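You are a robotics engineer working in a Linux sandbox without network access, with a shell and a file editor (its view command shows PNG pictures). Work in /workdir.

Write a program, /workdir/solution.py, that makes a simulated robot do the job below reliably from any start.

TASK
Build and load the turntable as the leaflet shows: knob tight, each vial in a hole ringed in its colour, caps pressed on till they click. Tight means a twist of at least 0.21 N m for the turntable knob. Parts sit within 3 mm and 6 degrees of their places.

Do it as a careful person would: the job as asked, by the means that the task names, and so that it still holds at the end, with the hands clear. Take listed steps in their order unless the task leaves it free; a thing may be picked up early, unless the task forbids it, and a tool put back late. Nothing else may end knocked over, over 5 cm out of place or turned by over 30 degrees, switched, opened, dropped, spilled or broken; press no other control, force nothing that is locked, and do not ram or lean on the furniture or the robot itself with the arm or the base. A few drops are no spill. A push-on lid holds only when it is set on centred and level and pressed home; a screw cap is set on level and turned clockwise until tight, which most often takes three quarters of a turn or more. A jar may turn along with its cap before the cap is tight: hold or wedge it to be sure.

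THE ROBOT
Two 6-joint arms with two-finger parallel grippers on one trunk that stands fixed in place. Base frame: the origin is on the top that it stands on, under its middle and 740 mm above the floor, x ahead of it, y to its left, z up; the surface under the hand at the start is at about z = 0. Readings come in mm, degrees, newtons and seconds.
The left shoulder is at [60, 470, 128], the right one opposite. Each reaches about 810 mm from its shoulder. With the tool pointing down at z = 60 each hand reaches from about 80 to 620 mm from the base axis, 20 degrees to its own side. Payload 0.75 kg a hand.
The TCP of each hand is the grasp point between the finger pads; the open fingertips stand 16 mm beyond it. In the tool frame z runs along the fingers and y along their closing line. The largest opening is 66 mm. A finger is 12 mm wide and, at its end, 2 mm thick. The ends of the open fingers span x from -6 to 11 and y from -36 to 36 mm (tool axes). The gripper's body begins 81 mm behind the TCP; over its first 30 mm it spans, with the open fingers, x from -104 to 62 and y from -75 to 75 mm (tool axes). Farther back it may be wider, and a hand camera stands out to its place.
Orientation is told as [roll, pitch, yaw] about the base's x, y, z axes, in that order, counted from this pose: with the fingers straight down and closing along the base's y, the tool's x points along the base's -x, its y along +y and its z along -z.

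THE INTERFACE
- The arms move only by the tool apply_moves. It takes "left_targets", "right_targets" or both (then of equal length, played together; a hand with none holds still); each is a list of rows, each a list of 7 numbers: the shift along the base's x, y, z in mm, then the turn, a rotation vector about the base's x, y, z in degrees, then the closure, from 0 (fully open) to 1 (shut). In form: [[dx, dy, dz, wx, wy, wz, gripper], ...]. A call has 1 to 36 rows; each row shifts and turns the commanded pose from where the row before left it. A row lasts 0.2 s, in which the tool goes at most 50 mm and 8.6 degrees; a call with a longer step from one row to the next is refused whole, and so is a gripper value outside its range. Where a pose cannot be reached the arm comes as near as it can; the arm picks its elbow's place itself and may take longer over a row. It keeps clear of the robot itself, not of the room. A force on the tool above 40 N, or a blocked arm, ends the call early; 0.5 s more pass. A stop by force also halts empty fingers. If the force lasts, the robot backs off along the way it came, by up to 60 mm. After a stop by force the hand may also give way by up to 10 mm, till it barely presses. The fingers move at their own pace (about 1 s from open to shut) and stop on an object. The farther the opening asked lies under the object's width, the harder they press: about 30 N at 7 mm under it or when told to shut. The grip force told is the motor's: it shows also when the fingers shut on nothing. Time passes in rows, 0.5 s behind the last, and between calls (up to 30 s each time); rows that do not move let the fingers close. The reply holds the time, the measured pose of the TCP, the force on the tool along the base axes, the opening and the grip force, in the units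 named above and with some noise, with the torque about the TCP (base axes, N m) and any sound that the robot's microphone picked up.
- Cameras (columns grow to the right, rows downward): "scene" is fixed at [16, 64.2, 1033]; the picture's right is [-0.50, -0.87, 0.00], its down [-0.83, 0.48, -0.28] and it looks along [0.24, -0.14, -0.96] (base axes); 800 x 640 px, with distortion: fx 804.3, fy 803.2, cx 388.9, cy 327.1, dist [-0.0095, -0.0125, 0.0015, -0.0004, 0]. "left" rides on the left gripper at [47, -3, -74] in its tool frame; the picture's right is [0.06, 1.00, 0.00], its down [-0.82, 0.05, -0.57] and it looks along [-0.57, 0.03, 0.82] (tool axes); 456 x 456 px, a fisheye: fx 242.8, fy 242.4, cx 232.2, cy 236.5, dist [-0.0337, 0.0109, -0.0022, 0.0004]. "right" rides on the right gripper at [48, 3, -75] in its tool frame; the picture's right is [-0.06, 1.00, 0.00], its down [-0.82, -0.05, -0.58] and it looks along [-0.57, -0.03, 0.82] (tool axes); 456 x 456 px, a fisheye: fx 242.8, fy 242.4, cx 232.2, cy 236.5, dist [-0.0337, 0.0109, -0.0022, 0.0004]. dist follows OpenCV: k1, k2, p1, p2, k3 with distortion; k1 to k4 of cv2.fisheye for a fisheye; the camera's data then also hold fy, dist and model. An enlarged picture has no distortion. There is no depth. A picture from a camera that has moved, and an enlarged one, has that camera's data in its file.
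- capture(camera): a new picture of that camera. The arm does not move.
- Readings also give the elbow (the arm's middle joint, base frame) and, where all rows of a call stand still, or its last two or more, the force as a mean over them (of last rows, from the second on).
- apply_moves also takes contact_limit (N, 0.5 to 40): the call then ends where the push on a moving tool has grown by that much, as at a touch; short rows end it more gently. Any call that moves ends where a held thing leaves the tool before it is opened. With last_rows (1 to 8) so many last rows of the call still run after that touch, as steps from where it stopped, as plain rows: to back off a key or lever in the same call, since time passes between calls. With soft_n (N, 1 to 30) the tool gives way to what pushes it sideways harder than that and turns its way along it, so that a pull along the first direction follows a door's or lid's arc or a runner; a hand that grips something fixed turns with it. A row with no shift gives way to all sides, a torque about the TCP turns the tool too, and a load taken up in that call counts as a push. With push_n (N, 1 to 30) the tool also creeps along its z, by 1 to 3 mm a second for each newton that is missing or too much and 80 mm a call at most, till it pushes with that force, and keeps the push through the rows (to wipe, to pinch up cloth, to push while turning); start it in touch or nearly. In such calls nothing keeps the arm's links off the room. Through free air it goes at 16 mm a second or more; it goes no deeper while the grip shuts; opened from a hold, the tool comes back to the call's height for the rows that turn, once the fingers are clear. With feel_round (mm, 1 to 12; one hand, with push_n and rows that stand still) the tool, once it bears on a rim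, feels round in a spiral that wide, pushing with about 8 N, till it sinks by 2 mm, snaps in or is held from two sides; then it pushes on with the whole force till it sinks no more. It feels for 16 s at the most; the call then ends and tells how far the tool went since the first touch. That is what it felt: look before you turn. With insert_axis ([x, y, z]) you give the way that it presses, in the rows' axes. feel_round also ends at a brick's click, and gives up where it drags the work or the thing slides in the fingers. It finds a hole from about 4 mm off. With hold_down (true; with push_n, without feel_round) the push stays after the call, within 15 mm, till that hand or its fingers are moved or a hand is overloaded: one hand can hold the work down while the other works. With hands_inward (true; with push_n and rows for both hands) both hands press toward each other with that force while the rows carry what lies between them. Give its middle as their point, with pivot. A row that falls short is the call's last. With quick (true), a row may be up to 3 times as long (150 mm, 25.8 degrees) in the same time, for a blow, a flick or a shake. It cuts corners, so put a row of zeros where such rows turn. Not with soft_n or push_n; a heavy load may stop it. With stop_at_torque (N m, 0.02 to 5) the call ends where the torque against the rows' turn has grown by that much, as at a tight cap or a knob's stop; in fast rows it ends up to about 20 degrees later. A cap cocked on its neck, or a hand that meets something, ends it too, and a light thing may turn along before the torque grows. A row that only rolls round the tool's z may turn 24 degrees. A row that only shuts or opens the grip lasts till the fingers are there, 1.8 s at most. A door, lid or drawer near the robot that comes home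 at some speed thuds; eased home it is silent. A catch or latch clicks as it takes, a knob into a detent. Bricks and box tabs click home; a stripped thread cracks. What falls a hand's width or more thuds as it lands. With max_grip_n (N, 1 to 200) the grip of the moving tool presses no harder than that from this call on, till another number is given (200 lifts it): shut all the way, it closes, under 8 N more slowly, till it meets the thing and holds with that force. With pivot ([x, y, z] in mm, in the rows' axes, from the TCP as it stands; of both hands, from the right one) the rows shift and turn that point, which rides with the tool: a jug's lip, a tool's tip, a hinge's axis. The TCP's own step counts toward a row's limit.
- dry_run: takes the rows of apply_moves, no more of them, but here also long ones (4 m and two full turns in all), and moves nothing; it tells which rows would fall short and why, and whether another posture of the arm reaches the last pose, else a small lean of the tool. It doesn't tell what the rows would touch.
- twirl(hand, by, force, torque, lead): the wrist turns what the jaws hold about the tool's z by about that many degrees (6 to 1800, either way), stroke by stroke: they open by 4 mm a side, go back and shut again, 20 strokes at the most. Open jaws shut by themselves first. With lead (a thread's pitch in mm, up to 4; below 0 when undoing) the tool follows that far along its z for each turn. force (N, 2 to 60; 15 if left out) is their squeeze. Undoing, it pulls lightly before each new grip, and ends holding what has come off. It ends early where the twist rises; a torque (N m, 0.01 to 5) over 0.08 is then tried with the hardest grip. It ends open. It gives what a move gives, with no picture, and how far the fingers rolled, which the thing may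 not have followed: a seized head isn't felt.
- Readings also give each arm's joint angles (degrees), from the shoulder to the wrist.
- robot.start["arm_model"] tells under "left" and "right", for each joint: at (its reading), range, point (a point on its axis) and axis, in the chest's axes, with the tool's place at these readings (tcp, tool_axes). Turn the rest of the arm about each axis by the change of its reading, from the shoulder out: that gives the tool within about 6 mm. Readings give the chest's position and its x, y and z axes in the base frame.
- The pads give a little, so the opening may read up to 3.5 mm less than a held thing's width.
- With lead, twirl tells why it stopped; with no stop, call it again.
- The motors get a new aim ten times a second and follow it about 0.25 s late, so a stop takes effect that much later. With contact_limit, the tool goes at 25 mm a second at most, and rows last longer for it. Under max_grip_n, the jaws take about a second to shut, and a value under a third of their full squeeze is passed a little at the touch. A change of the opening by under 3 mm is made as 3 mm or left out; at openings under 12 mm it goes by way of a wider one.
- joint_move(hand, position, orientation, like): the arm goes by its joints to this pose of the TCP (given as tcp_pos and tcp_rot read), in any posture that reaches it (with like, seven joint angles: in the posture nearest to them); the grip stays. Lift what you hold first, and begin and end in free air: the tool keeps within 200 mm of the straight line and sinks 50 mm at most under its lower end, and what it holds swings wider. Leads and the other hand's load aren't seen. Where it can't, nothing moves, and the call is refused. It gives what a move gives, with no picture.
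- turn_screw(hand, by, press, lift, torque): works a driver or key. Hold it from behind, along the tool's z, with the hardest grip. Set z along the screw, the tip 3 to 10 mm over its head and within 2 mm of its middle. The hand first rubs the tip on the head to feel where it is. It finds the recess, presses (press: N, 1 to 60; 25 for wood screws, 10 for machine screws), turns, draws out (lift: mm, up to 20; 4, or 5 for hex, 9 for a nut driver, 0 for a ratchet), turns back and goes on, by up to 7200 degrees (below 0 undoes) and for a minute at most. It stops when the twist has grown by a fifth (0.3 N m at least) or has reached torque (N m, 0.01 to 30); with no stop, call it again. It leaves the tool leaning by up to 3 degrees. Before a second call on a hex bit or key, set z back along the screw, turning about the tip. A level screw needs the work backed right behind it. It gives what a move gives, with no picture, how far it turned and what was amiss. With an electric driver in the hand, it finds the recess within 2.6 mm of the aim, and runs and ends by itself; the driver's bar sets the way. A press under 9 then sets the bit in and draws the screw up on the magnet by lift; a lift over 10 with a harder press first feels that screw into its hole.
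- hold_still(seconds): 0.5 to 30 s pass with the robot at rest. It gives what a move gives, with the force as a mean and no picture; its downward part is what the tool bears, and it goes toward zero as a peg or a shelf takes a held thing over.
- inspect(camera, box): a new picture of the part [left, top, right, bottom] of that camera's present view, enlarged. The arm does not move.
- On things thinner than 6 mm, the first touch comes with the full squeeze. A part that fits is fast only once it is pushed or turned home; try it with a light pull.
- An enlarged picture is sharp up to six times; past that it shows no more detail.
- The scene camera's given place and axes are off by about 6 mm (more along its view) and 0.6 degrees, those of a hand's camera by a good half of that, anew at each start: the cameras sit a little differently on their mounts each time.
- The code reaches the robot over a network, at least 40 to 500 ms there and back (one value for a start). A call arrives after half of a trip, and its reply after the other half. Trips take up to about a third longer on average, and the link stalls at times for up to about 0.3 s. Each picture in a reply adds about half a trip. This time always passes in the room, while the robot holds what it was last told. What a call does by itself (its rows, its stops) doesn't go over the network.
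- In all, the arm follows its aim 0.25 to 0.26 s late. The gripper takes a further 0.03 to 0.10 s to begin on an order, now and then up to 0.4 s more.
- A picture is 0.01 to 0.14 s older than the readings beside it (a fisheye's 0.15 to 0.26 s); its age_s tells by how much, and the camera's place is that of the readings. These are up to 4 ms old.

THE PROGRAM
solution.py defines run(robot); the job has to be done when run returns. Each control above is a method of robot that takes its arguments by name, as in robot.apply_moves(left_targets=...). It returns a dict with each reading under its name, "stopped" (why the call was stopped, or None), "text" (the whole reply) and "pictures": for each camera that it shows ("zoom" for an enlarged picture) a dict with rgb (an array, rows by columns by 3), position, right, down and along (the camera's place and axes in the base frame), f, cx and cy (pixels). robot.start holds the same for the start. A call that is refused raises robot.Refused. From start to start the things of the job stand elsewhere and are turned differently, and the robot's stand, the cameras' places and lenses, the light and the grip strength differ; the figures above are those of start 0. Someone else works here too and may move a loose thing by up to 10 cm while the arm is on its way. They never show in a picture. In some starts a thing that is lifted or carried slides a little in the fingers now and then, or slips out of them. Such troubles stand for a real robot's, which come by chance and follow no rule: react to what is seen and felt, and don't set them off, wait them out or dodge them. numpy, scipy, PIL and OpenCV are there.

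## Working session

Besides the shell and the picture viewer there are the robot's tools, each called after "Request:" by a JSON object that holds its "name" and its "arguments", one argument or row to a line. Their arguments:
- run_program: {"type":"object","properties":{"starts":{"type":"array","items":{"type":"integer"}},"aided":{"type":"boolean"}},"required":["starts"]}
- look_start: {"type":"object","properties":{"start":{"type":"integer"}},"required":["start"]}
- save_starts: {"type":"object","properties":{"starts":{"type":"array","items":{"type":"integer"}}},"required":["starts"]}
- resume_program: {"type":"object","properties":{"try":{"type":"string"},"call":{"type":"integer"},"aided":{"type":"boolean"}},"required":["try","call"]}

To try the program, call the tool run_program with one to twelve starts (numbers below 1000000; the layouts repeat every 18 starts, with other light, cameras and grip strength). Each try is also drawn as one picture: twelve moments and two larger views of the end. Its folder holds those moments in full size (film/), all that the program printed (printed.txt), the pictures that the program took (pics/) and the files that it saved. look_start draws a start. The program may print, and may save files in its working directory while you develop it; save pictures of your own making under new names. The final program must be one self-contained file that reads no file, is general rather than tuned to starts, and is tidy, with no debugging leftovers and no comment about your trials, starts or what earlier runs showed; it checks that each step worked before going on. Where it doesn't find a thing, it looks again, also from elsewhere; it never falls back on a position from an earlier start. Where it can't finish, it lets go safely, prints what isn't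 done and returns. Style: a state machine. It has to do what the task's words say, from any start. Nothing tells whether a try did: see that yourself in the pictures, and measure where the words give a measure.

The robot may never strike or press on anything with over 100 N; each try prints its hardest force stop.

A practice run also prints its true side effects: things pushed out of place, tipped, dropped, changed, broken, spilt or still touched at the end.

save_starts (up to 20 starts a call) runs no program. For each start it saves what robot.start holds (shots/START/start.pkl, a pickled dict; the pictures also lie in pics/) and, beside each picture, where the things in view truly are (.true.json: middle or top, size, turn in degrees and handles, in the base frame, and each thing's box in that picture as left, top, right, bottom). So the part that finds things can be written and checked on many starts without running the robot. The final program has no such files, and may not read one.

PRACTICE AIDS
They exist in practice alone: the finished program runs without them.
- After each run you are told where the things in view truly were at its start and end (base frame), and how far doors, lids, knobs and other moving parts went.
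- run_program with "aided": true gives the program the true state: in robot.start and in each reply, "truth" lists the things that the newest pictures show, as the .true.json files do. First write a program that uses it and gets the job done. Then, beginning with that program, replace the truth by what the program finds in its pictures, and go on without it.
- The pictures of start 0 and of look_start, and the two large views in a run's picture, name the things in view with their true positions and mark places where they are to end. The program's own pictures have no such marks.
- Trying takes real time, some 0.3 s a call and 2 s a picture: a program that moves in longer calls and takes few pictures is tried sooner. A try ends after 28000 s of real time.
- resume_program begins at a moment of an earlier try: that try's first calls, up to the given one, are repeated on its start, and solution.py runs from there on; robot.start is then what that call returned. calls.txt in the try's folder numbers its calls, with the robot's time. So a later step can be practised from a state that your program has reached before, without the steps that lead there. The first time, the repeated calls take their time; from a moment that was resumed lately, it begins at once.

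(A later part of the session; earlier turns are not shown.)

```bash
cd /workdir; cat src/a_head.py src/c_chain.py src/d_arm.py
```

```text
"""Build and load the turntable as the leaflet shows.

Order of work: three spacers on the pins, the hole plate (arrow over arrow), the
knob, six vials in the rings of their colour, six caps.  Lengths are in mm and
angles in radians, in the base frame, unless a name says otherwise.
"""
import itertools
import re
from copy import copy
from dataclasses import dataclass
from functools import cached_property

import cv2
import numpy as np
from scipy.spatial.transform import Rotation

DEG = np.pi / 180
EYE = np.eye(3)
UP = EYE[2]
DOWN = np.diag([-1.0, 1.0, -1.0])       # tool axes with the fingers straight down

# The parts, each in its own frame: origin under its middle, x toward its red arrow.
DISC_R = 82.0
BASE_TOP, PIN_TOP, SPINDLE_TOP = 24.0, 48.0, 69.0
PIN_CIRCLE, PIN_ANGLES = 34.0, (70 * DEG, 180 * DEG, 290 * DEG)
PLATE_SEAT, PLATE_THICK, HUB_TOP = 40.0, 4.0, 18.0
HOLE_CIRCLE, HOLE_R, RING_R = 62.0, 11.05, 16.1
CAP_SEAT, GROOVE = 60.7, 9.5
LEAFLET_SLOPE, LEAFLET_HALF, LEAFLET_TOP = 60 * DEG, 213.0, 265.0
VIALS = ('blue', 'green', 'orange')
RADIUS = dict(spacer=7.0, knob=15.5, cap=10.0, plate=15.5, **dict.fromkeys(VIALS, 10.25))
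HEIGHT = dict(spacer=16.0, knob=16.0, cap=12.7, plate=HUB_TOP, **dict.fromkeys(VIALS, 45.0))

UPRIGHT, LYING, INVERTED = range(3)     # how a part rests, in quarter turns

# A colour is told by a weighted sum of red, green and blue; hues are in degrees.
TINT = dict(blue=(-.7, -.3, 1), green=(-.6, 1, -.4), orange=(1, 0, -1), spacer=(.6, .4, -1),
            knob=(-1, .5, .5), red=(1, -.5, -.5), light=(.33, .34, .33), dark=(-.33, -.34, -.33),
            plain=(0, 0, 0))
HUES = dict(red=(-20, 13), orange=(13, 34), spacer=(34, 62), green=(100, 160), knob=(160, 197),
            blue=(197, 240))

TIP = 16.0                              # the fingertips stand this far beyond the TCP
FULL_GAP = 66.0


# ---------------------------------------------------------------- geometry

def rot(vector):
    return cv2.Rodrigues(np.asarray(vector, float))[0]


def rot_vector(matrix):
    return Rotation.from_matrix(matrix).as_rotvec()


def rot_z(angle):
    return rot(UP * angle)


def nearest_rotation(matrix):
    u, _, vt = np.linalg.svd(matrix)
    return u @ vt


def wrap(angle):
    return (angle + np.pi) % (2 * np.pi) - np.pi


def norm(vector):
    return np.linalg.norm(vector, axis=-1)


def polar(radius, angle, z=0.0):
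    return np.stack(np.broadcast_arrays(radius * np.cos(angle), radius * np.sin(angle), z), -1)


def around(count):
    return np.arange(count) * 2 * np.pi / count


def flat(vector, z=0.0):
    return np.array([vector[0], vector[1], z], float)


def swing(source, target):
    """The smallest rotation that turns one unit vector onto another."""
    axis = np.cross(source, target)
    return rot(axis / (norm(axis) + 1e-12) * np.arctan2(norm(axis), source @ target))


class Pose:
    """A place p and axes R.  `a @ b` chains poses, `a(points)` maps points."""

    def __init__(self, p=(0, 0, 0), R=EYE):
        self.p, self.R = np.array(p, float), np.array(R, float)

    def __matmul__(self, other):
        return Pose(self(other.p), self.R @ other.R)

    def __call__(self, points):
        return np.asarray(points, float) @ self.R.T + self.p

    @property
    def inv(self):
        return Pose(-self.p @ self.R, self.R.T)

    @property
    def yaw(self):
        return np.arctan2(self.R[1, 0] - self.R[0, 1], self.R[0, 0] + self.R[1, 1])

    @property
    def tilt(self):
        return np.arccos(np.clip(self.R[2, 2], -1, 1))

    def shifted(self, shift):
        return Pose(self.p + shift, self.R)

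    def raised(self, height):
        return self.shifted(UP * height)

    def levelled(self, z):
        return Pose(flat(self.p, z), rot_z(self.yaw))


def middle_height(kind, posture):
    return RADIUS[kind] if posture == LYING else HEIGHT[kind] / 2


def resting(kind, posture):
    """A part's pose over the spot under its middle; on its side, its top points along x."""
    axes = rot([0, posture * np.pi / 2, 0])
    return Pose(UP * middle_height(kind, posture) - axes[:, 2] * HEIGHT[kind] / 2, axes)


def pin_place(index):
    return polar(PIN_CIRCLE, PIN_ANGLES[index], BASE_TOP)


def hole_place(index):
    return polar(HOLE_CIRCLE, index * np.pi / 4, PLATE_THICK)


# ---------------------------------------------------------------- the arms' geometry

JOINTS = [0, 1, 3, 4, 5, 6]             # the readings that belong to real joints


def turn_between(axis, source, target):
    """The angle about an axis that takes one vector round to another."""
    return np.arctan2(axis @ np.cross(source, target), source @ target - (axis @ source) * (axis @ target))


class Chain:
    """The nominal kinematics of one arm, which has a spherical wrist."""

    def __init__(self, start, side):
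        model = start['arm_model'][side]
        chest = Pose(start['chest position'], nearest_rotation(np.transpose(start['chest axes'])))
        self.at = np.radians(model['at'])[JOINTS]
        self.low, self.high = np.radians(model['range'])[JOINTS].T
        self.points = chest(model['point'])[JOINTS]
        axes = np.array(model['axis'])[JOINTS] @ chest.R.T
        self.axes = axes / norm(axes)[:, None]
        self.home = chest @ Pose(model['tcp'], nearest_rotation(np.transpose(model['tool_axes'])))
        self.shoulder = self.points[1]
        self.clockwise = np.sign(self.axes[5] @ self.home.R[:, 2])      # the last joint's sense, seen from behind

    def links(self, q):
        """The tool's pose, and each joint's axis and a point on it."""
        moved, axes, points = Pose(), [], []
        for axis, point, angle in zip(self.axes, self.points, q - self.at):
            axes.append(moved.R @ axis)
            points.append(moved(point))
            turn = rot(axis * angle)
            moved = moved @ Pose(point - turn @ point, turn)
        return moved @ self.home, np.array(axes), np.array(points)

    def pose(self, q):
        return self.links(q)[0]

    def jacobian(self, q, point):
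        _, axes, points = self.links(q)
        return np.hstack([np.cross(axes, point - points), axes]).T

    def joints(self, pose):
        """The joint angles for a tool pose, elbow up; they may lie outside the joints' ranges."""
        axes, moved = self.axes, pose @ self.home.inv
        upper, fore = self.points[2] - self.shoulder, self.points[4] - self.points[2]
        wrist = moved(self.points[4]) - self.shoulder
        change = np.zeros(6)
        change[0] = turn_between(axes[0], upper + fore, wrist)
        bend = (wrist @ wrist - upper @ upper - fore @ fore) / (2 * norm(upper) * norm(fore))
        change[2] = np.arccos(np.clip(bend, -1, 1)) - turn_between(axes[2], upper, fore)
        turned, elbow = rot(axes[0] * change[0]), rot(axes[2] * change[2])
        change[1] = turn_between(axes[1], upper + elbow @ fore, turned.T @ wrist)
        rest = (turned @ rot(axes[1] * change[1]) @ elbow).T @ moved.R
        roll = rest @ axes[5]
        change[4] = np.arccos(np.clip(axes[3] @ roll, -1, 1)) - turn_between(axes[4], axes[3], axes[5])
        pitched = rot(axes[4] * change[4])
        change[3] = turn_between(axes[3], pitched @ axes[5], roll)
        change[5] = turn_between(axes[5], axes[4], (rot(axes[3] * change[3]) @ pitched).T @ rest @ axes[4])
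        return wrap(self.at + change)
# ---------------------------------------------------------------- moving and looking

# How far each joint's aim lies beyond its reading once it has moved backward or forward;
# for the shoulder this changes with the arm's outreach (per mm).
LAG = np.radians([[-.08, .26, -.85, -.15, -.17, -.15], [.08, .30, -.1, .2, .17, .17]])
SHOULDER_LAG = np.radians([-.0043, -.0014])
STRAIGHT_ARM = 596.0                    # longest distance asked for from shoulder to wrist
OUT_OF_REACH = 'out of reach'


class Arm:
    """One arm.  Poses are true ones: the joint readings corrected by the calibration."""

    def __init__(self, robot, side):
        self.robot, self.side = robot, side
        self.chain = Chain(robot.start, side)
        self.offsets = np.zeros(6)
        self.lag = LAG.mean(0)
        self.closure, self.clicked = 0.0, False
        self.read(robot.start)
        self.told_mount = self.mount = self.tool.inv @ View(robot.start['pictures'][side]).told

    def read(self, reply):
        def value(name):
            return np.array(reply[f'{self.side}_{name}'], float)
        axes = Rotation.from_euler('xyz', value('tcp_rot'), degrees=True).as_matrix() @ DOWN
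        self.reading = Pose(value('tcp_pos'), axes)
        self.q = self.chain.joints(self.reading)
        self.force, self.torque = value('contact_force'), value('wrist_torque')
        self.gap, self.squeeze = float(value('finger_gap')), float(value('grasp_force'))
        self.stopped = reply['stopped'] or OUT_OF_REACH * (OUT_OF_REACH in reply['text'])
        self.heard = str(reply.get('heard', ''))
        self.clicked |= bool(re.search('click|snap', self.heard))

    @property
    def tool(self):
        return self.pose(self.q)

    def pose(self, q):
        return self.chain.pose(q + self.offsets)

    def joints(self, tool):
        return self.chain.joints(tool) - self.offsets

    def cramp(self, tool):
        """How badly the arm is folded up, or the hand near its shoulder; 0 for not at all."""
        lack = 135 + 90 * norm(tool.R[:2, 2]) - norm((tool.p - self.chain.shoulder)[:2])
        return (max(0, self.joints(tool)[2] / DEG - 149) / 4) ** 2 + (max(0, lack) / 10) ** 2

    def reaches(self, tool, margin=3 * DEG):
        wrist = (tool @ self.chain.home.inv)(self.chain.points[4])
        if norm(wrist - self.chain.shoulder) > STRAIGHT_ARM:
            return False
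        q = self.joints(tool)
        return bool((q > self.chain.low + margin).all() and (q < self.chain.high - margin).all() and q[4] > 12 * DEG)

    def heading(self, point):
        """The direction from the shoulder to a point."""
        return np.arctan2(*(point - self.chain.shoulder)[1::-1])

    def view(self, picture):
        camera = self.tool @ self.mount
        view = View(picture)
        view.camera = Pose(camera.p, camera.R @ (self.reading @ self.told_mount).R.T @ view.told.R)
        view.hide_fingers(self.tool, self.gap)
        return view

    def look(self):
        return self.view(self.robot.capture(camera=self.side)['pictures'][self.side])

    def zoom(self, wide, point, size):
        """An enlarged view of `size` mm round a point; `wide` is a full view from this pose."""
        half = np.clip(size / 2 * wide.scale(point), 38, 150)
        middle = np.clip(wide.pixel(point), half, wide.size - half)
        box = [int(v) for v in np.r_[middle - half, middle + half]]
        view = self.view(self.robot.inspect(camera=self.side, box=box)['pictures']['zoom'])
        view.balance(wide.gain)
        return view

    def lags(self, q):
        lags = LAG.copy()
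        lags[:, 1] += SHOULDER_LAG * norm((self.chain.pose(q)([0, 0, -150]) - self.chain.shoulder)[:2])
        return lags

    def rows(self, path, stride):
        """Rows that lead through the joint angles of a path in spite of friction, and the lag after them."""
        q, lag, rows = self.q, self.lag, []
        for target in path:
            start = q + lag
            lag = np.where(np.abs(target - q) > .02 * DEG, np.choose(target > q, self.lags(target)), lag)
            q, count = target, 1
            while True:
                poses = [self.chain.pose(a) for a in np.linspace(start, q + lag, count + 1)]
                steps = np.array([np.r_[b.p - a.p, rot_vector(b.R @ a.R.T) / DEG] for a, b in zip(poses, poses[1:])])
                excess = max(norm(steps[:, :3]).max() / stride, norm(steps[:, 3:]).max() / 8.4)
                if excess <= 1 and norm(q + lag - start) < 30 * DEG * count:
                    break
                count = max(count + 1, int(count * excess))
            rows += [[*map(float, step), self.closure] for step in steps]
        return rows, lag

    def play(self, rows, **options):
        """Play rows: the number of those that were begun."""
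        for first in range(0, len(rows), 36):
            self.read(self.robot.apply_moves(**{self.side + '_targets': rows[first:first + 36]}, **options))
            if self.stopped:
                row = re.search(r'row (\d+)', self.stopped)
                return first + (int(row[1]) if row else 1)
        return len(rows)

    def rest(self, count):
        return [[0.0] * 6 + [self.closure]] * count

    def follow(self, path, stride=45.0, rest=3, **options):
        """Move through a list of joint angles.  False if the move was stopped."""
        aim = self.chain.pose(self.q + self.lag)
        rows, self.lag = self.rows(path, stride)
        played = rows[:self.play(rows + self.rest(rest), **options)]
        if "on the row's line" in self.stopped:
            for row in np.array(played):
                aim = Pose(aim.p + row[:3], rot(row[3:6] * DEG) @ aim.R)
            way = row[:3] / (norm(row[:3]) + 1e-9)
            aim = aim.shifted(way * (way @ (self.reading.p - aim.p)))
            self.lag = np.clip(self.chain.joints(aim) - self.q, -2 * DEG, 2 * DEG)
        elif self.stopped:
            self.lag = np.zeros(6)
        return not self.stopped

    def line(self, target, start=None):
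        """The joint angles along a straight line to a tool pose."""
        start = start or self.tool
        turn = rot_vector(target.R @ start.R.T)
        shares = np.linspace(0, 1, 2 + int(norm(target.p - start.p) / 20))[1:]
        return [self.joints(Pose(start.p + s * (target.p - start.p), rot(s * turn) @ start.R)) for s in shares]

    def relax(self, weight=0.0):
        """Aim the joints at the middle of their play, so that the arm does not creep; the shoulder `weight` lower."""
        lag = self.lags(self.q).mean(0) + [0, weight, 0, 0, 0, 0]
        a, b = self.chain.pose(self.q + self.lag), self.chain.pose(self.q + lag)
        self.play([[*map(float, np.r_[b.p - a.p, rot_vector(b.R @ a.R.T) / DEG]), self.closure]])
        self.lag = lag

    def roll(self, angle, step=8 * DEG, **options):
        """Turn the last joint to an angle; a larger one is clockwise as seen from behind the hand."""
        angle *= self.chain.clockwise
        angles = np.linspace(self.q[5], angle, 2 + int(abs(angle - self.q[5]) / step))[1:]
        return self.follow([np.r_[self.q[:5], a] for a in angles], rest=1, **options)

    def press(self, push, rows, touching=False, **options):
        """Play rows while pushing down.  Once in touch, aim against the way the arm bends, lest the hand wander."""
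        bend = self.chain.jacobian(self.q, self.reading([0, 0, TIP]))[:3, 1:5]
        axis = bend @ bend[2] if touching else UP
        self.play(rows, push_n=push, insert_axis=(-axis / norm(axis)).tolist(), **options)
        self.lag = np.zeros(6) if self.stopped else self.lags(self.q).mean(0) + [0, DEG, 0, 0, 0, 0]

    def grip(self, gap, **options):
        self.closure = float(np.clip(1 - gap / FULL_GAP, 0, 1))
        self.play(self.rest(1), **options)


# ---------------------------------------------------------------- calibration

@dataclass
class Sighting:
    arm: Arm
    q: np.ndarray
    disc: str
    seen: Pose              # the disc in the camera's frame
    weight: np.ndarray      # turns the error of its pose into units of the expected error


class Calibration:
    """Finds the arms' joint offsets and camera mounts from views of the two level discs."""

    DOUBT = np.r_[np.radians([.5, .5, .5, 2.5, 2.5, 2.5]), 3.5, 3.5, 3.5, np.radians([.3, .3, .3])]
    NOISE = np.r_[.3, .3, .4, np.radians([.15, .15, .15])]

    def __init__(self, arms):
        self.arms, self.sightings, self.discs = arms, [], {}
        self.values = np.zeros((len(arms), 12))

    def add(self, arm, view, disc, fit):
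        depth = np.r_[fit.pose.p - view.camera.p, 0, 0, 0] * (.006 if disc == 'base' else .002)
        covariance = 4 * np.linalg.inv(fit.firmness + 1e-6 * np.eye(6)) + np.diag(self.NOISE ** 2) + np.outer(depth, depth)
        weight = np.linalg.inv(np.linalg.cholesky(covariance))
        self.sightings.append(Sighting(arm, arm.q, disc, view.camera.inv @ fit.pose, weight))

    def count(self, arm):
        return sum(s.arm is arm for s in self.sightings)

    def mount(self, arm, values):
        return Pose(arm.told_mount.p + values[6:9], rot(values[9:]) @ arm.told_mount.R)

    def solve(self, moves):
        """Fit, given the sightings before which their disc was moved: cost, values, disc poses."""
        values, places, keys = self.values.copy(), {}, []
        for index, sighting in enumerate(self.sightings):
            keys.append((sighting.disc, sum(m <= index for m in moves if self.sightings[m].disc == sighting.disc)))
        order = sorted(set(keys))
        for _ in range(4):
            jacobian = [np.eye(values.size, values.size + 3 * len(order)) / np.tile(self.DOUBT, len(values))[:, None]]
            errors = [(values / self.DOUBT).ravel()]
            for sighting, key in zip(self.sightings, keys):
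                arm, which = sighting.arm, self.arms.index(sighting.arm)
                q = sighting.q + values[which, :6]
                tool = arm.chain.pose(q)
                camera = tool @ self.mount(arm, values[which])
                disc = camera @ sighting.seen
                place = places.setdefault(key, disc.levelled(0))
                block = np.zeros((6, jacobian[0].shape[1]))
                block[:, 12 * which:12 * which + 12] = np.hstack([
                    arm.chain.jacobian(q, disc.p), np.vstack([tool.R, 0 * EYE]),
                    np.vstack([np.cross(tool.R.T, disc.p - camera.p).T, tool.R])])
                block[[0, 1, 5], values.size + 3 * order.index(key) + np.arange(3)] = -1
                jacobian.append(sighting.weight @ block)
                errors.append(sighting.weight @ np.r_[disc.p - place.p, rot_vector(disc.R @ place.R.T)])
            jacobian, errors = np.vstack(jacobian), np.concatenate(errors)
            step = np.linalg.lstsq(jacobian, -errors, rcond=None)[0]
            values += step[:values.size].reshape(values.shape)
            for key, (x, y, turn) in zip(order, step[values.size:].reshape(-1, 3)):
                places[key] = Pose(places[key].p + [x, y, 0], rot_z(turn) @ places[key].R)
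        return errors @ errors, values, {key[0]: places[key] for key in order}

    def update(self):
        """Apply the best fit; where it is poor, allow that a disc was moved between two views."""
        moves, best = [], self.solve([])
        while best[0] > 50 + 8 * len(self.sightings) and len(moves) < min(4, len(self.sightings) - 1):
            trials = {m: self.solve(moves + [m]) for m in range(1, len(self.sightings)) if m not in moves}
            moves.append(min(trials, key=lambda m: trials[m][0]))
            best = trials[moves[-1]]
        self.cost, self.values, self.discs = best
        for arm, values in zip(self.arms, self.values):
            arm.offsets, arm.mount = values[:6], self.mount(arm, values)
```

```bash
cd /workdir; cat src/f_plan.py src/h_skills.py
```

```text
# ---------------------------------------------------------------- planning

LEANS = np.radians([0, 10, 19, 27, 34, 40, -10, -19])
GRIP_HEIGHT = dict(spacer=10.0, knob=11.0, cap=9.0, plate=12.0, **dict.fromkeys(VIALS, 29.0))
HOVER = 45.0                            # the hand looks at a part from this far above its grasp
LEAVE = 38.0                            # and must be able to rise this far from where it puts one
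BRUSH = 15.0                            # what it costs that the hand may brush past something
OPEN, LOOSE = 16.0, 8.0                 # the fingers' opening beyond a part's width, to take it and to leave it


def tool_axes(yaw, lean):
    return rot_z(yaw) @ rot([0, -lean, 0]) @ DOWN


def grasp(kind, lean):
    """The tool's pose in the frame of the part that it holds."""
    axes = tool_axes(0, lean)
    return Pose(UP * GRIP_HEIGHT[kind] - axes @ [0 if kind == 'knob' else 2.5, 0, 10], axes)


def low_grasp(kind, posture, yaw, lean, height):
    """The tool's pose over the spot of a fallen part, the pads at a height along the part."""
    axes = tool_axes(yaw, lean)
    tool = Pose(resting(kind, posture)(UP * height) - axes @ [2.5, 0, 12], axes)
    return tool.raised(max(0, 1.5 - tool(FINGER)[:, 2].min()))


def turning_grasps(kind, posture):
    """Grasps with which the hand clears the table both before and after a quarter turn of the part."""
    return [low_grasp(kind, posture, yaw * DEG, lean * DEG, GRIP_HEIGHT[kind])
            for yaw, lean in ((0, -40), (0, -35), (180, 50), (180, 55))]


def stance_cost(world, arm, tool, gap, posts, rise, least=1.0):
    """How awkward a tool pose is, with the way up from it; infinite where it will not do."""
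    if not (arm.reaches(tool) and arm.reaches(tool.raised(rise))):
        return np.inf
    room = world.clearance([tool.raised(h) for h in np.linspace(0, rise, 4)], hand_balls(gap), posts).min()
    q, cramp = arm.joints(tool), arm.cramp(tool)
    if room < least or cramp > 9:
        return np.inf
    posture = (q[5] / 2) ** 2 + q[3] ** 2 + (max(0, 35 - q[2] / DEG) / 15) ** 2
    return (max(0, 14 - room) / 4) ** 2 + BRUSH * (room < 1) + posture + 2 * cramp


@dataclass
class Plan:
    """One hand's way to take a part."""
    cost: float
    arm: Arm
    hand: Pose                  # the tool, in the frame of the spot under the part
    width: float                # of the part between the fingers
    posture: int = UPRIGHT      # in which the part is to be put down
    after: Pose = Pose()        # the frame that will then be the spot under it
    play: float = OPEN          # the fingers' opening beyond the width
    least: float = 1.0          # the room that the hand must have; under 0 it may brush past things

    def rate(self, world, spot, posts, rise):
        return stance_cost(world, self.arm, spot @ self.hand, self.width + self.play, posts, rise, self.least)


def best_first(ways):
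    return sorted((plan for plan in ways if np.isfinite(plan.cost)), key=lambda plan: plan.cost)


def spun(index):
    return Pose(R=rot_z(around(24)[index]))


def spins(world, arm, goal, hand, gap, posts, rise):
    """The cost of a grasp at a pose, for each of 24 turns about the upright."""
    return np.array([stance_cost(world, arm, goal @ spun(index) @ hand, gap, posts, rise) for index in range(24)])


def plans(world, arms, part, goal, slot=None):
    """The ways to bring an upright part to a goal with one grasp."""
    kind, width, found = part.kind, 2 * RADIUS[part.kind], []
    posts_here, posts_there = world.posts(part), world.posts(slot or part)
    for arm, lean in itertools.product(arms, [0] if slot and kind == 'knob' else LEANS):
        if max(norm((pose.p - arm.chain.shoulder)[:2]) for pose in (part.pose, goal)) > 600 + 200 * abs(lean):
            continue
        hand = grasp(kind, lean)
        take = spins(world, arm, part.pose, hand, width + OPEN, posts_here, HOVER)
        if np.isfinite(take.min()):
            put = spins(world, arm, goal, hand, width + LOOSE, posts_there, LEAVE)
            costs = take + (put if slot and kind == 'plate' else put.min()) + (lean / (20 * DEG)) ** 2
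            found.append(Plan(costs.min(), arm, spun(costs.argmin()) @ hand, width))
    return best_first(found)


def salvage_plans(world, arms, part):
    """The ways to take a fallen or hemmed-in part: to turn it a quarter toward upright, or just to get it clear."""
    kind, posture, width, posts = part.kind, part.posture, 2 * RADIUS[part.kind], world.posts(part)
    after = resting(kind, posture) @ resting(kind, posture - 1).inv
    turns = {UPRIGHT: [], LYING: [0, 12] if kind == 'spacer' else [0], INVERTED: range(24)}[posture]
    grasps = [(0, spun(turn) @ hand, width, posture - 1, spun(turn) @ after)
              for turn in turns for hand in turning_grasps(kind, posture)]
    for turn, lean in itertools.product(range(0, 24, 6 if posture == LYING else 1), LEANS):
        hand = low_grasp(kind, posture, around(24)[turn], lean, HEIGHT[kind] / 2)
        by_its_ends = posture == LYING and turn % 12
        grasps.append((7 + (lean / (30 * DEG)) ** 2, hand, HEIGHT[kind] if by_its_ends else width, posture, Pose()))
    ways = [Plan(extra + 4 * (play < OPEN), arm, *details, play, -3.5)
            for arm, play, (extra, *details) in itertools.product(arms, (OPEN, LOOSE), grasps)]
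    for plan in ways:
        plan.cost += plan.rate(world, part.pose, posts, HOVER)
    return best_first(ways)


def stances(world, arms, slot):
    """The ways to get the fingers round a part that stands in its place."""
    found, posts, width = [], world.posts(slot), 2 * RADIUS[slot.kind]
    for arm, lean in itertools.product(arms, [0] if slot.kind == 'knob' else LEANS):
        hand = grasp(slot.kind, lean)
        costs = spins(world, arm, world.seat(slot), hand, width + LOOSE, posts, LEAVE) + (lean / (20 * DEG)) ** 2
        found.append(Plan(costs.min(), arm, spun(costs.argmin()) @ hand, width))
    return best_first(found)


def within_reach(arm, tool):
    """The pose itself, or the first one toward the shoulder that the arm reaches."""
    inward = -polar(8, arm.heading(tool.p))
    for _ in range(30):
        if arm.reaches(tool, 0):
            break
        tool = tool.shifted(inward)
    return tool


def route(world, arm, target, balls):
    """The lowest clear way to a tool pose, as a list of joint angles."""
    start, posts = arm.tool, world.posts()
    ends = world.clearance([start, target], balls, posts)
    best = (-np.inf, None)
    for detour, level in itertools.product((0, 150), (0, 100, 135, 175, 230, 300)):
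        corners = [within_reach(arm, tool.raised(max(0, level - tool.p[2]))) for tool in (start, target)]
        middle = [arm.joints(tool) for tool in corners]
        if detour:
            half = arm.pose(np.mean(middle, 0))
            middle.insert(1, arm.joints(half.shifted(-polar(detour, arm.heading(half.p)))))
        path = (arm.line(corners[0])[:-1] + middle + arm.line(target, corners[1])) if level or detour else middle[1:]
        tools = [arm.pose(q) for a, b in zip([arm.q] + path, path)
                 for q in np.linspace(a, b, 2 + int(norm(b - a) / (3 * DEG)))[1:]]
        away = np.array([[norm(tool.p - end.p) for end in (start, target)] for tool in tools])
        needed = np.minimum(22, (ends - 2 + .12 * away).min(1))
        lowest = np.array([(tool(balls[:, :3])[:, 2] - balls[:, 3]).min() for tool in tools])
        spare = min((world.clearance(tools, balls, posts) - needed).min(), (lowest - np.minimum(25, .2 * away.min(1))).min())
        if spare >= 0:
            return path
        best = max(best, (spare, path), key=lambda entry: entry[0])
    return best[1]


def viewpoint(world, arm, point, distance, balls, roll=0.0, lean=0.0, aside=(38.0, 0.0)):
    """A tool pose that shows a point above the fingers, as near the wished roll and lean as can be."""
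    posts, options = world.posts(), []
    for turn, tip, further in itertools.product(np.radians(np.arange(-150, 151, 15)), LEANS, (0, 40)):
        cost = ((turn - roll) / (45 * DEG)) ** 2 + ((tip - lean) / (15 * DEG)) ** 2 + further / 30
        options.append((cost, turn, tip, further))
    for _, turn, tip, further in sorted(options):
        axes = tool_axes(arm.heading(point) + turn, tip)
        tool = Pose(point - axes @ [*aside, distance + further], axes)
        if arm.reaches(tool) and arm.cramp(tool) < 1 and world.clearance([tool], balls, posts)[0] > 28:
            return tool
    return None


# ---------------------------------------------------------------- taking and putting

# Height above the table at which the foot of a part first meets what guides it.
ENTRY = dict(spacer=PIN_TOP, plate=SPINDLE_TOP, knob=SPINDLE_TOP, cap=BASE_TOP + 45,
             **dict.fromkeys(VIALS, PLATE_SEAT + PLATE_THICK))
ABOVE_ALL = 90.0                        # a part carried this high passes over the loaded turntable
TOUCH = 11.0                            # N; a push that has grown by this much is a contact


@dataclass
class Held:
    arm: Arm
    kind: str
    pose: Pose          # of the spot that is to be under the part, in the tool frame
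    width: float        # between the fingers
    posture: int        # in which it is to be put down
    spin: int = 0       # how it is to stand turned in its place
    refusals: int = 0   # spots on the table where it could not be stood

    @property
    def place(self):
        return self.arm.tool @ self.pose


class Hands(Cell):
    """What the hands do with the parts."""

    watcher = None      # the arm that last had a view of the whole turntable

    def shape(self, kind):
        return plate_shape(self.world.colours) if kind == 'plate' else SHAPES[kind]

    def locate(self, arm, part):
        """The exact pose of a loose part near where it was last seen, or None."""
        view = arm.look()
        self.note(view)
        if part.kind == 'plate':
            fit = fit_shape(view, self.shape('plate'), part.pose, [9, 9, 1.5, .5, .5, 3], 5)
            dbg('locate plate', fit.pose.p - part.pose.p, fit.share, fit.count)
            return fit.pose if fit.share > .7 else None
        poses = [pose for pose, _ in search_parts(view, part.kind) if norm(pose.p - part.pose.p) < 16]
        if poses and part.posture == UPRIGHT and part.kind != 'knob':       # a knob looks much the same upside down
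            close = arm.zoom(view, poses[0]([0, 0, HEIGHT[part.kind] / 2]), 70)
            fit = fit_shape(close, SHAPES[part.kind], poses[0], [3, 3, .8, .3, .3, .01], 1.5)
            dbg('locate', part.kind, fit.pose.p - poses[0].p, fit.share, fit.count)
            if fit.share > .68:
                return Pose(fit.pose.p)
        seen = self.examine(arm, view, part.kind, part.middle)
        if seen is None:
            return None
        if part.kind == 'spacer' and seen.pose.R[:, 0] @ part.pose.R[:, 0] < 0:
            seen.pose = seen.pose @ spun(12)
        if seen.posture != part.posture or abs(wrap(seen.pose.yaw - part.pose.yaw)) > 20 * DEG:
            part.pose, part.likeness, part.posture = seen.pose, seen.likeness, seen.posture
            raise Trouble(f'the {part.kind} lies otherwise than it seemed to')
        return seen.pose

    def approach(self, arm, tool):
        """Move gently along a line.  A stop may come from the joints' friction; only one that repeats is a touch."""
        for _ in range(4):
            before = arm.tool.p
            if arm.follow(arm.line(tool), stride=6, rest=5, contact_limit=TOUCH):
                return True
            dbg('touch', arm.tool.p - tool.p, arm.force)
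            if norm(arm.tool.p - before) < 1 and norm(arm.tool.p - tool.p) > 3:
                break
        return norm(arm.tool.p - tool.p) < 3

    def settle(self, arm, tool, tolerance):
        """Bring the finger pads to a tool pose; False if something is in the way."""
        for attempt in range(6):
            if not self.approach(arm, tool):
                return False
            error = arm.tool([0, 0, 10]) - tool([0, 0, 10])
            dbg('settle', error)
            if norm(error * [1, 1, .6]) < tolerance + .15 * attempt:
                break
        return True

    def holds(self, arm, width):
        return -5 < arm.gap - width < 2.5

    def take(self, plan, part):
        world, arm, kind = self.world, plan.arm, part.kind
        arm.closure = 0.0
        self.travel(arm, (part.pose @ plan.hand).raised(HOVER))
        pose = self.locate(arm, part)
        if pose is None:
            world.lose(part)
            raise Trouble(f'the {kind} is not where it was')
        part.pose = pose.levelled(part.pose.p[2])
        tool = pose @ plan.hand
        if np.isinf(plan.rate(world, pose, world.posts(part), HOVER - 15)):
            raise Trouble(f'no room for the hand at the {kind}')
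        arm.closure = 1 - (plan.width + plan.play) / FULL_GAP
        arm.follow([arm.joints(tool.raised(HOVER - 12))])
        if not (self.approach(arm, tool.raised(5)) and self.settle(arm, tool, 1.1)):
            raise Trouble(f'the hand did not get down to the {kind}')
        arm.grip(0)
        dbg('gripped', arm.gap, arm.squeeze)
        if not self.holds(arm, plan.width):
            if arm.gap < 5:
                world.lose(part)
                world.phantoms.append(part)
            raise Trouble(f'the fingers missed the {kind}')
        hold = plan.hand.inv @ plan.after
        if part.posture == UPRIGHT:
            hold = arm.tool.inv @ pose
            hold = Pose(hold.p, swing(hold.R[:, 2], hold.R[:, 2] * [1, 0, 1] / norm(hold.R[::2, 2])) @ hold.R)
            hold.p[1] -= hold([0, 0, GRIP_HEIGHT[kind]])[1]
        self.held = Held(arm, kind, hold, plan.width, plan.posture)
        world.parts.remove(part)
        arm.follow(arm.line(arm.tool.raised(HOVER)), stride=20, rest=4)
        self.check_hold()

    def check_hold(self):
        if not self.holds(self.held.arm, self.held.width):
            raise Trouble(f'the {self.held.kind} slipped out of the fingers')

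    def measure_hold(self, wide):
        """Bring the held part's pose in the hand up to date, as it may have slid."""
        held, arm = self.held, self.held.arm
        guess = held.place
        view = wide if held.kind == 'plate' else arm.zoom(wide, guess([0, 0, HEIGHT[held.kind] / 2]), 60)
        across = arm.tool.R[:, 1]
        axes = np.c_[np.cross(across, guess.R[:, 2]), across, guess.R[:, 2]]
        fit = fit_shape(view, self.shape(held.kind), guess, [2, .7, 2, 1, 5, 2 if held.kind == 'plate' else .01], 2.5, axes)
        dbg('hold', (fit.pose.p - guess.p) @ axes, rot_vector(fit.pose.R @ guess.R.T) @ axes / DEG, fit.share, fit.count)
        if fit.share > .5:
            held.pose = arm.tool.inv @ fit.pose

    def track(self, view, reach):
        """Bring the turntable's pose up to date, from the base's rim or the mounted plate; False if it is not there."""
        world, view = self.world, self.mask(view)
        lift = Pose(UP * PLATE_SEAT * world.has('plate'))
        shape = plate_shape(world.colours, blanks=False) if world.has('plate') else base_shape
        guess = world.base if reach < 3 else world.base.levelled(0)
        fit = fit_shape(view, shape, guess @ lift, [6, 6, 1.2, .35, .35, 3], reach)
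        dbg('turntable', (fit.pose @ lift.inv).p - world.base.p, rot_vector(fit.pose.R @ world.base.R.T) / DEG, fit.share, fit.count)
        if fit.share < .6 or fit.count < 50:
            return False
        world.base = fit.pose @ lift.inv
        return True

    def overview(self, arm, axes):
        """Look at the whole turntable, with the hand turned about as it will be for the work; find it anew if need be."""
        world = self.world
        lean = np.arcsin(axes[:, 2] @ np.cross(axes[:, 1], UP))
        roll = wrap(np.arctan2(-axes[0, 1], axes[1, 1]) - arm.heading(world.base.p))
        top = PLATE_SEAT if world.has('plate') else BASE_TOP
        for distance, turn in ((125, 0), (125, 0), (220, 0), (125, 1), (260, -1), (125, -1)):
            view = self.look_at(arm, flat(world.base.p, top), distance, roll=roll + turn, lean=lean)
            if view is None:
                continue
            if distance < 200 and self.track(view, 5):
                self.watcher = arm
                return
            if world.has('plate'):
                fit, _ = search_plate(view, world.base.p, 160, 1, PLATE_SEAT, world.colours) or (None, None)
            else:
                fit = search_base(view, world.base.p, 160, 1)
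            dbg('search turntable', fit and fit.pose.p)
            if fit:
                world.base = fit.pose.levelled(0)
        raise Trouble('the turntable is not to be seen')

    def base_is_under(self, view):
        """Whether the dark base shows through the holes of the held plate where it should, and only there."""
        place = self.held.place
        points = place(np.vstack([hole_place(index) + polar(r, around(12)) for index in range(8) for r in (3, 7)]))
        pixels = view.pixel(points[view.shows(points)])
        radius = norm((view.ground(pixels, BASE_TOP) - self.world.base.p)[:, :2])
        dark = view.sample(pixels).max(1) < .55 * view.level
        inside, outside = dark[(radius > 45) & (radius < 76)], dark[radius > 95]
        dbg('under', inside.sum(), len(inside), outside.sum(), len(outside))
        return (~inside).sum() <= .3 * len(inside) and outside.sum() <= .3 * len(outside)

    def align(self, arm, goal):
        """Stand so that the shoulder alone brings the held part's foot down through the goal: the angles there."""
        hold = self.held.pose
        ideal = arm.joints(goal @ hold.inv)
        sink = np.eye(6)[1] / -arm.chain.jacobian(ideal, goal.p)[2, 1]
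        for attempt in range(10):
            q, height = arm.q, self.held.place.p[2] - goal.p[2]
            for _ in range(2):
                q = q + sink * ((arm.pose(q) @ hold).p[2] - goal.p[2])
            landing = arm.pose(q) @ hold
            miss, turn = (goal.p - landing.p)[:2], norm(rot_vector(goal.R @ landing.R.T))
            dbg('align', miss, turn / DEG, height)
            if norm(miss) < .4 + .06 * attempt and turn < 1.3 * DEG and height < 7:
                break
            if turn > 1.3 * DEG or norm(miss) > 3 or height < 1:
                target = ideal - 8 * sink
            else:
                target = arm.q + sink * (height - 4.5) * (height >= 7)
                wrist = arm.chain.jacobian(q, landing.p)[:2, 3:5]
                step = np.linalg.solve(wrist, miss)
                target[3:5] += np.where(norm(wrist.T) * np.abs(step) > .22, step, 0)
            arm.follow([target], rest=5)
        return q + 3 * sink

    def spin_costs(self, goal, slot=None):
        """The cost of putting the held part down, for each turn of the goal; for a fallen one, with the next grasp."""
        world, held, posts = self.world, self.held, self.world.posts(slot)
        costs = spins(world, held.arm, goal, held.pose.inv, held.width + LOOSE, posts, LEAVE)
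        if slot and slot.kind == 'plate':
            costs[1:] = np.inf
        if held.posture != UPRIGHT and np.isfinite(costs.min()):
            costs += np.min([spins(world, held.arm, goal, hand, 2 * RADIUS[held.kind] + OPEN, posts, HOVER)
                             for hand in turning_grasps(held.kind, held.posture)], axis=0)
        return costs

    def entry(self, slot):
        """The pose in which the held part begins to be guided into its place."""
        return (self.world.seat(slot) @ spun(self.held.spin)).raised(ENTRY[slot.kind] - slot.place[2])

    def carry(self, pose):
        """Carry the held part to a pose: the view from there."""
        arm = self.held.arm
        self.travel(arm, within_reach(arm, pose @ self.held.pose.inv))
        self.check_hold()
        return arm.look()

    def bring(self, slot):
        """Carry the held part to above all that stands on the turntable, and see that this is still there."""
        held = self.held
        for _ in range(3):
            costs = self.spin_costs(self.world.seat(slot), slot)
            if np.isinf(costs.min()):
                break
            held.spin = costs.argmin()
            view = self.carry(self.entry(slot).raised(ABOVE_ALL - ENTRY[slot.kind]))
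            if self.base_is_under(view) if slot.kind == 'plate' else self.track(view, 5):
                return
            if slot.kind == 'plate':
                raise Trouble('the base is not under the plate')
            self.overview(held.arm, held.arm.tool.R)
        raise Trouble(f'the hand cannot bring the {slot.name} to its place')

    def offer(self, slot):
        """Hold the part just over its place, and measure both."""
        view = self.carry(self.entry(slot).raised(15))
        self.measure_hold(view)
        if slot.kind != 'plate' and not any(self.track(view, reach) for reach in (2, 6)):
            self.bring(slot)
            self.carry(self.entry(slot).raised(15))

    def foot(self, slot):
        """Where the held part stands, counted from its place."""
        return self.world.seat(slot).inv(self.held.place.p)

    def set_down(self, slot, push):
        """Lower the held part into its place until it bears on something: where its foot is then."""
        arm = self.held.arm
        arm.follow([self.align(arm, self.entry(slot))], stride=3, contact_limit=TOUCH + 3)
        dbg('entry', self.foot(slot), arm.stopped, arm.force)
        self.check_hold()
        return self.bear(slot, push, 1.6 + (ENTRY[slot.kind] - slot.place[2]) / 15)

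    def bear(self, slot, push, seconds, **options):
        arm = self.held.arm
        arm.press(push, arm.rest(round(5 * seconds)), **options)
        dbg('bear', push, self.foot(slot), arm.stopped, arm.force, arm.heard)
        self.check_hold()
        return self.foot(slot)

    def stand(self, spot):
        """Put the held part down on the table."""
        held, arm = self.held, self.held.arm
        view = self.carry(spot.raised(30))
        if held.posture == UPRIGHT:
            self.measure_hold(view)
        self.approach(arm, spot.raised(4) @ held.pose.inv)
        arm.press(4, arm.rest(8))
        self.check_hold()
        place = held.place
        dbg('stood', place.p - spot.p, place.tilt / DEG)
        if place.p[2] > 5 and held.refusals < 2:
            held.refusals += 1
            self.world.fixed.append([*spot.p[:2], 15, place.p[2]])
            raise Trouble(f'something is in the way of the {held.kind}')
        self.let_go()
        self.world.parts.append(Part(held.kind, place.levelled(0), CERTAIN, held.posture))

    def rise(self, arm, height=HOVER):
        arm.follow(arm.line(within_reach(arm, arm.tool.raised(height))), stride=15, rest=4)

    def let_go(self, height=HOVER):
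        held, self.held = self.held, None
        held.arm.grip(held.width + LOOSE)
        self.rise(held.arm, height)

    def seen_in_place(self, arm, slot):
        """The pose of a part at its place, a little too high though it may be; None if it is not there."""
        wide = arm.look()
        self.track(wide, 2.9)
        above, spread = (4, [.3, .3, 5]) if slot.kind == 'knob' else (1, [1.5, 1.5, 1.5])
        guess = self.world.seat(slot).raised(above)
        close = arm.zoom(wide, guess([0, 0, 10]), 60)
        fit = fit_shape(close, SHAPES[slot.kind], guess, spread + [.3, .3, .01], 3.5)
        dbg('in place', self.world.seat(slot).inv(fit.pose.p), fit.share, fit.count)
        return fit.pose if fit.share > .5 else None
```

```bash
cd /workdir; cat src/i_job.py
```

```text
# ---------------------------------------------------------------- the job, state by state

# Views that calibrate an arm: the hand's roll and lean in degrees, and its distance from the disc.
CALIBRATION_VIEWS = ((0, 0, 150), (70, 0, 130), (-70, 15, 130), (20, -19, 140), (-20, 27, 130),
                     (110, 10, 170), (-40, 0, 170), (40, 27, 170))
# Sweeps over the table for a part that is missing: the hand's roll in degrees, and its distance.
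SEARCHES = ((60, 150), (-70, 150), (140, 130))
# The pushes on a cap, in newtons, round by round.
PUSHES = ((4, 18), (4, 18, 24), (4, 22, 30))
MOST_STEPS = 500
STROKE = 138 * DEG                      # the wrist turns the knob from minus this angle to plus
TIGHT = .26                             # N m as read: the 0.21 asked for, and the wrist's own friction


class Job(Hands):
    """Each state does one step and returns the next state; None ends the job."""

    def __init__(self, robot):
        super().__init__(robot)
        self.slot = self.part = self.plan = self.spot = self.pose = None
        self.searches = self.troubles = self.rounds = self.reviews = 0
        self.twisted = 0.0

    def find_discs(self):
        world, view = self.world, self.scene()
        self.spot_discs(view, [300, 50], 300, 1)
        self.scout('base')
        if world.base is None:
            return self.finish
        world.leaflet = search_leaflet(view, world.base.p)
        if world.leaflet is None:
            view = self.look_at(self.nearest(world.base.p), world.base.p, 240)
            world.leaflet = (view and search_leaflet(view, world.base.p)) or Pose(world.base.p + [DISC_R + 30, 0, 0])
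        self.scout('plate')
        return self.calibrate if world.colours else self.finish

    def calibrate(self):
        world, calibration, rough = self.world, self.calibration, self.world.base.p
        for arm in self.arms[::-1]:
            near, far = sorted(('base', 'plate'), key=lambda name: norm(self.disc(name).p - arm.chain.shoulder))
            for view in CALIBRATION_VIEWS:
                if calibration.count(arm) < 5:
                    self.sight(arm, near, *view)
            if near == 'plate':
                self.sight(arm, far, 0, 27, 130)
        world.base = calibration.discs.get('base', world.base)
        if norm(world.base.p - rough) < 30:
            world.leaflet = world.leaflet.shifted(world.base.p - rough)
        plate, = world.of_kind('plate')
        plate.pose = calibration.discs.get('plate', plate.pose)
        dbg('cal', calibration.cost, [(calibration.count(a), np.degrees(a.offsets)) for a in self.arms])
        return self.survey

    def survey(self):
        self.sight_leaflet()
        self.sweep(TABLE)
        self.world.lay_out()
        dbg('found', {k: len(self.world.of_kind(k)) for k in NEEDED})
        return self.choose

    def choose(self):
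        """Pick the next place to fill, a part for it, and the way to take that."""
        world = self.world
        self.slot = slot = world.next_slot()
        if slot is None:
            return self.review
        if slot.begun:
            return self.resume
        if world.lacking() and self.searches <= len(SEARCHES):
            return self.search
        self.searches *= bool(world.lacking())
        seat, self.spot = world.seat(slot), None
        for self.part in world.parts:
            ways = self.part.posture != UPRIGHT and salvage_plans(world, self.arms, self.part)
            if ways and (self.part.kind == slot.kind or self.part.failures < 3 and ways[0].cost < BRUSH + 10):
                self.plan = ways[self.part.failures // 2 * 3 % len(ways)]
                dbg('== salvage', self.part.kind, self.part.posture, '->', self.plan.posture, self.plan.arm.side, self.plan.width, np.arccos(-self.plan.hand.R[2, 2]) / DEG, self.plan.cost, self.part.pose.p)
                return self.salvage
        parts = sorted((part for part in world.of_kind(slot.kind) if part.posture == UPRIGHT),
                       key=lambda part: norm(part.pose.p - seat.p) + 500 * (part.failures - part.likeness))
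        for self.part in parts:
            ways = plans(world, self.arms, self.part, seat, slot)
            if ways:
                self.plan = ways[self.part.failures % len(ways)]
                dbg('==', slot.name, self.plan.arm.side, np.arccos(-self.plan.hand.R[2, 2]) / DEG, self.plan.cost, self.part.pose.p)
                return self.fetch
        return self.relay

    def search(self):
        """Look for missing parts: first round where one was last seen, then all over the table."""
        world = self.world
        dbg('search', self.searches, world.lacking(), world.last_seen)
        if 'plate' in world.lacking():
            self.scout('plate')
        if self.searches:
            roll, distance = SEARCHES[self.searches - 1]
            self.sweep(TABLE, roll * DEG, distance, lambda: not world.lacking())
        elif world.last_seen is not None:
            self.sweep(TABLE[norm(TABLE - world.last_seen) < 150], enough=lambda: not world.lacking())
        self.searches += 1
        return self.choose

    def relay(self):
        """No one grasp brings a part to its place: move it to where a second one does, or move what is in its way."""
        world, slot = self.world, self.slot
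        seat, wanted = world.seat(slot), world.of_kind(slot.kind)
        neighbours = [part for part in world.parts if part.kind != 'plate' and part not in wanted
                      and any(norm(part.pose.p - other.pose.p) < 45 for other in wanted)]
        for self.part in (part for part in wanted + neighbours if part.posture == UPRIGHT):
            kind, pose = self.part.kind, self.part.pose
            for spot in world.free_spots(kind, (pose.p + 2 * seat.p) / 3, self.part)[:60:3]:
                self.spot = spot @ Pose(R=pose.R)
                ways = plans(world, self.arms, self.part, self.spot)
                if ways and (kind != slot.kind or plans(world, self.arms, Part(kind, self.spot), seat, slot)):
                    self.plan = ways[0]
                    dbg('== relay', slot.name, kind, self.plan.arm.side, self.plan.cost, pose.p, spot.p)
                    return self.salvage
        self.spot = None
        for self.part in wanted + neighbours if slot.kind != 'plate' else ():
            ways = salvage_plans(world, self.arms, self.part)
            if ways:
                self.plan = ways[self.part.failures % len(ways)]
                return self.salvage
        slot.failures += PATIENCE // 2
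        raise Trouble(f'no part for the {slot.name} is to be had')

    def salvage(self):
        self.part.failures += 1
        self.take(self.plan, self.part)
        return self.put_aside

    def fetch(self):
        slot, arm = self.slot, self.plan.arm
        if slot.kind == 'plate' or slot.kind == 'spacer' and self.watcher is not arm:
            self.overview(arm, self.world.base.R @ self.plan.hand.R if slot.kind == 'plate' else arm.tool.R)
        self.part.failures += 1
        for hand in self.arms:
            hand.clicked = False
        self.take(self.plan, self.part)
        return self.place

    def place(self):
        """Put the held part in its place; a cap only loosely, the knob only onto the end of the spindle."""
        slot, self.rounds = self.slot, 0
        self.bring(slot)
        for _ in range(4):
            self.offer(slot)
            foot = self.set_down(slot, 4 if slot.kind in ('knob', 'cap') else 7)
            if slot.kind == 'knob':
                if norm(foot[:2]) < 1:
                    self.held, slot.begun = None, True
                    return self.turn_knob
                continue
            deep_enough = 5.0 if slot.kind == 'cap' else 3.5
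            if foot[2] > deep_enough:
                foot = self.bear(slot, 8, .8, feel_round=3)
            if foot[2] < deep_enough:
                slot.begun, slot.filled = slot.kind == 'cap', slot.kind != 'cap'
                self.let_go(22 if slot.begun else HOVER)
                return self.check_cap if slot.begun else self.choose
        raise Trouble(f'the {slot.name} does not go in')

    def resume(self):
        """Go back to a part that is in its place but not yet fast, or that may have dropped into it."""
        slot, clicked = self.slot, any(arm.clicked for arm in self.arms)
        ways = stances(self.world, self.arms, slot)
        if not ways:
            raise Trouble(f'no hand gets at the {slot.name}')
        plan = ways[slot.failures % min(len(ways), 3)]
        plan.arm.closure, plan.arm.clicked, self.rounds, self.twisted = 1 - 44 / FULL_GAP, clicked, 0, 0.0
        self.overview(plan.arm, self.world.base.R @ plan.hand.R)
        self.travel(plan.arm, (self.world.seat(slot) @ plan.hand).raised(22))
        return dict(cap=self.check_cap, knob=self.check_knob).get(slot.kind, self.check_seat)

    def check_seat(self):
        self.slot.begun = False
        pose = self.seen_in_place(self.active, self.slot)
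        return self.fill if pose and self.world.seat(self.slot).inv(pose.p)[2] < 3.5 else self.choose

    def inspect(self):
        """Look at the cap or the knob that is being made fast; it must still be there."""
        self.pose = self.seen_in_place(self.active, self.slot)
        if self.pose is None:
            self.slot.begun = self.slot.failures % 3 < 2
            raise Trouble(f'the {self.slot.name} is not in its place')
        return self.world.seat(self.slot).inv(self.pose.p)[2]

    def fill(self):
        self.slot.begun, self.slot.filled = False, True
        return self.choose

    def check_cap(self):
        """A cap is on once it has been pressed, and has been heard to take."""
        self.inspect()
        if self.rounds and self.active.clicked:
            return self.fill
        if self.rounds == len(PUSHES):
            self.slot.failures += PATIENCE // 2
            raise Trouble('the cap does not click')
        return self.press_cap

    def press_cap(self):
        """Press the middle of the cap with the shut fingertips."""
        arm, top = self.active, self.pose.levelled(CAP_SEAT + HEIGHT['cap'])
        axes = arm.tool.R
        lowest = [2.75 - 5 * np.clip(axes[2, 0] / .15, -1, 1), 0, TIP]
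        arm.grip(0)
        self.settle(arm, Pose(top.raised(6).p - axes @ lowest, axes), 1.3)
        for push in PUSHES[self.rounds]:
            arm.press(push, arm.rest(7 if push < 10 else 10), touching=push > 10)
            dbg('press', push, arm.tool(lowest) - top.p, arm.force, arm.heard, arm.stopped)
            if push > 10 and arm.clicked or norm((arm.tool(lowest) - top.p)[:2]) > 7:
                break
        self.rounds += 1
        arm.relax()
        self.rise(arm, 25)
        arm.grip(44)
        return self.check_cap

    def turn_knob(self):
        """One stroke of the wrist; where that runs into resistance low on the spindle, tighten."""
        arm = self.active
        seated = self.rounds and self.world.seat(self.slot).inv(self.pose.p)[2] < 3.5
        arm.relax(.6 * DEG)
        runs_free = arm.roll(STROKE, stop_at_torque=.15)
        dbg('stroke', arm.torque[2], arm.gap, self.world.seat(self.slot).inv(arm.tool.p), arm.stopped)
        self.twisted = self.twist(arm) if seated and not runs_free else 0.0
        arm.relax()
        arm.grip(44)
        if arm.q[5] * arm.chain.clockwise > STROKE / 2:
            arm.roll(-STROKE)
        return self.check_knob

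    def check_knob(self):
        """The knob is done when it is seated and tight; else take a new grip on it."""
        arm, height = self.active, self.inspect()
        if self.twisted > TIGHT and height < 2:
            self.rise(arm)
            return self.fill
        self.rounds += 1
        if self.rounds > 16:
            self.slot.failures += PATIENCE // 2
            raise Trouble('the knob does not get tight')
        yaw = np.arctan2(-arm.tool.R[0, 1], arm.tool.R[1, 1])
        tool = Pose(self.world.seat(self.slot)([0, 0, max(height, 0) + 22]), tool_axes(yaw, 0))
        if norm((arm.tool.p - tool.p) * [1, 1, .4]) > 1.3:
            self.settle(arm, tool, 1.2)
        arm.grip(0)
        return self.turn_knob

    def twist(self, arm):
        """Turn the knob on slowly, pressing the turntable onto the table so that it stays: the highest twist."""
        highest, level = 0, arm.tool.p[2]
        for _ in range(10):
            rows = arm.rest(2) + [[0.0, 0.0, 0.0, *map(float, arm.reading.R[:, 2] * .6), arm.closure]] * 5 + arm.rest(2)
            arm.press(14, rows, touching=True)
            dbg('twist %.2f' % arm.torque[2], arm.stopped, arm.heard, self.world.seat(self.slot).inv(arm.tool.p), arm.gap)
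            if arm.tool.p[2] < level - 3:       # the pads slide down toward the hub, which would feel tight
                break
            highest = max(highest, arm.torque[2])
            if highest > TIGHT + .08 or highest > max(.15, arm.torque[2] + .06):
                break
        return highest

    def put_aside(self):
        """Put the held part down on a free spot of the table."""
        held = self.held
        spots = [self.spot] if self.spot else self.world.free_spots(held.kind, held.place.p)[:90:3]
        self.spot = None
        costs = np.array([self.spin_costs(spot) + index / 10 for index, spot in enumerate(spots)])
        if np.isinf(costs.min(initial=np.inf)):
            raise Trouble(f'there is no room to put the {held.kind} down')
        index, spin = np.unravel_index(costs.argmin(), costs.shape)
        self.stand(spots[index] @ spun(spin))
        return self.choose

    def recover(self):
        """After a trouble: get the hand clear, put down what it holds, and choose anew."""
        world, slot, arm, held = self.world, self.slot, self.active, self.held
        self.troubles += 1
        if slot:
            slot.failures += 1
        if held and not self.holds(arm, held.width):
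            slot.begun = held.kind == slot.kind != 'plate' and norm(self.foot(slot)[:2]) < 10
            world.last_seen, world.phantoms, self.held, self.searches = flat(held.place.p), [], None, 0
        if not self.held:
            arm.grip(min(FULL_GAP, arm.gap + 12))
        self.rise(arm)
        if self.troubles > 4 * PATIENCE:
            return self.finish
        if self.held:
            return self.put_aside
        return self.choose if world.slots else self.find_discs

    def review(self):
        """Look the finished work over; go back to the knob or a cap that does not show in its place."""
        arm, self.reviews = self.active, self.reviews + 1
        slots = [slot for slot in self.world.slots if slot.filled and slot.kind in ('knob', 'cap')]
        if not slots or self.reviews > 2:
            return self.finish
        arm.closure, arm.clicked = 0.0, True
        self.overview(arm, tool_axes(arm.heading(self.world.base.p), 0))
        for slot in slots:
            if self.seen_in_place(arm, slot) is None:
                slot.begun, slot.filled = True, False
        return self.finish if all(slot.filled for slot in slots) else self.choose

    def finish(self):
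        if self.held:
            self.active.press(3, self.active.rest(30))
            self.let_go()
        for arm in self.arms:
            self.park(arm)
        undone = [slot.name for slot in self.world.slots if not slot.filled] if self.world.slots else ['everything']
        print('Not done: ' + ', '.join(undone) if undone else 'The turntable is built and loaded.')

    def work(self, state):
        for _ in range(MOST_STEPS):
            dbg('state', state.__name__, self)
            try:
                state = state()
            except (Trouble, self.robot.Refused, ArithmeticError, ValueError) as trouble:
                print(f'{state.__name__}: {trouble}')
                dbg('TROUBLE', trouble, self.active.stopped, self.active.heard, '' if isinstance(trouble, Trouble) else _tb.format_exc())
                state = self.recover
            if state is None:
                return
        self.finish()


def run(robot):
    job = Job(robot)
    job.work(job.find_discs)
```

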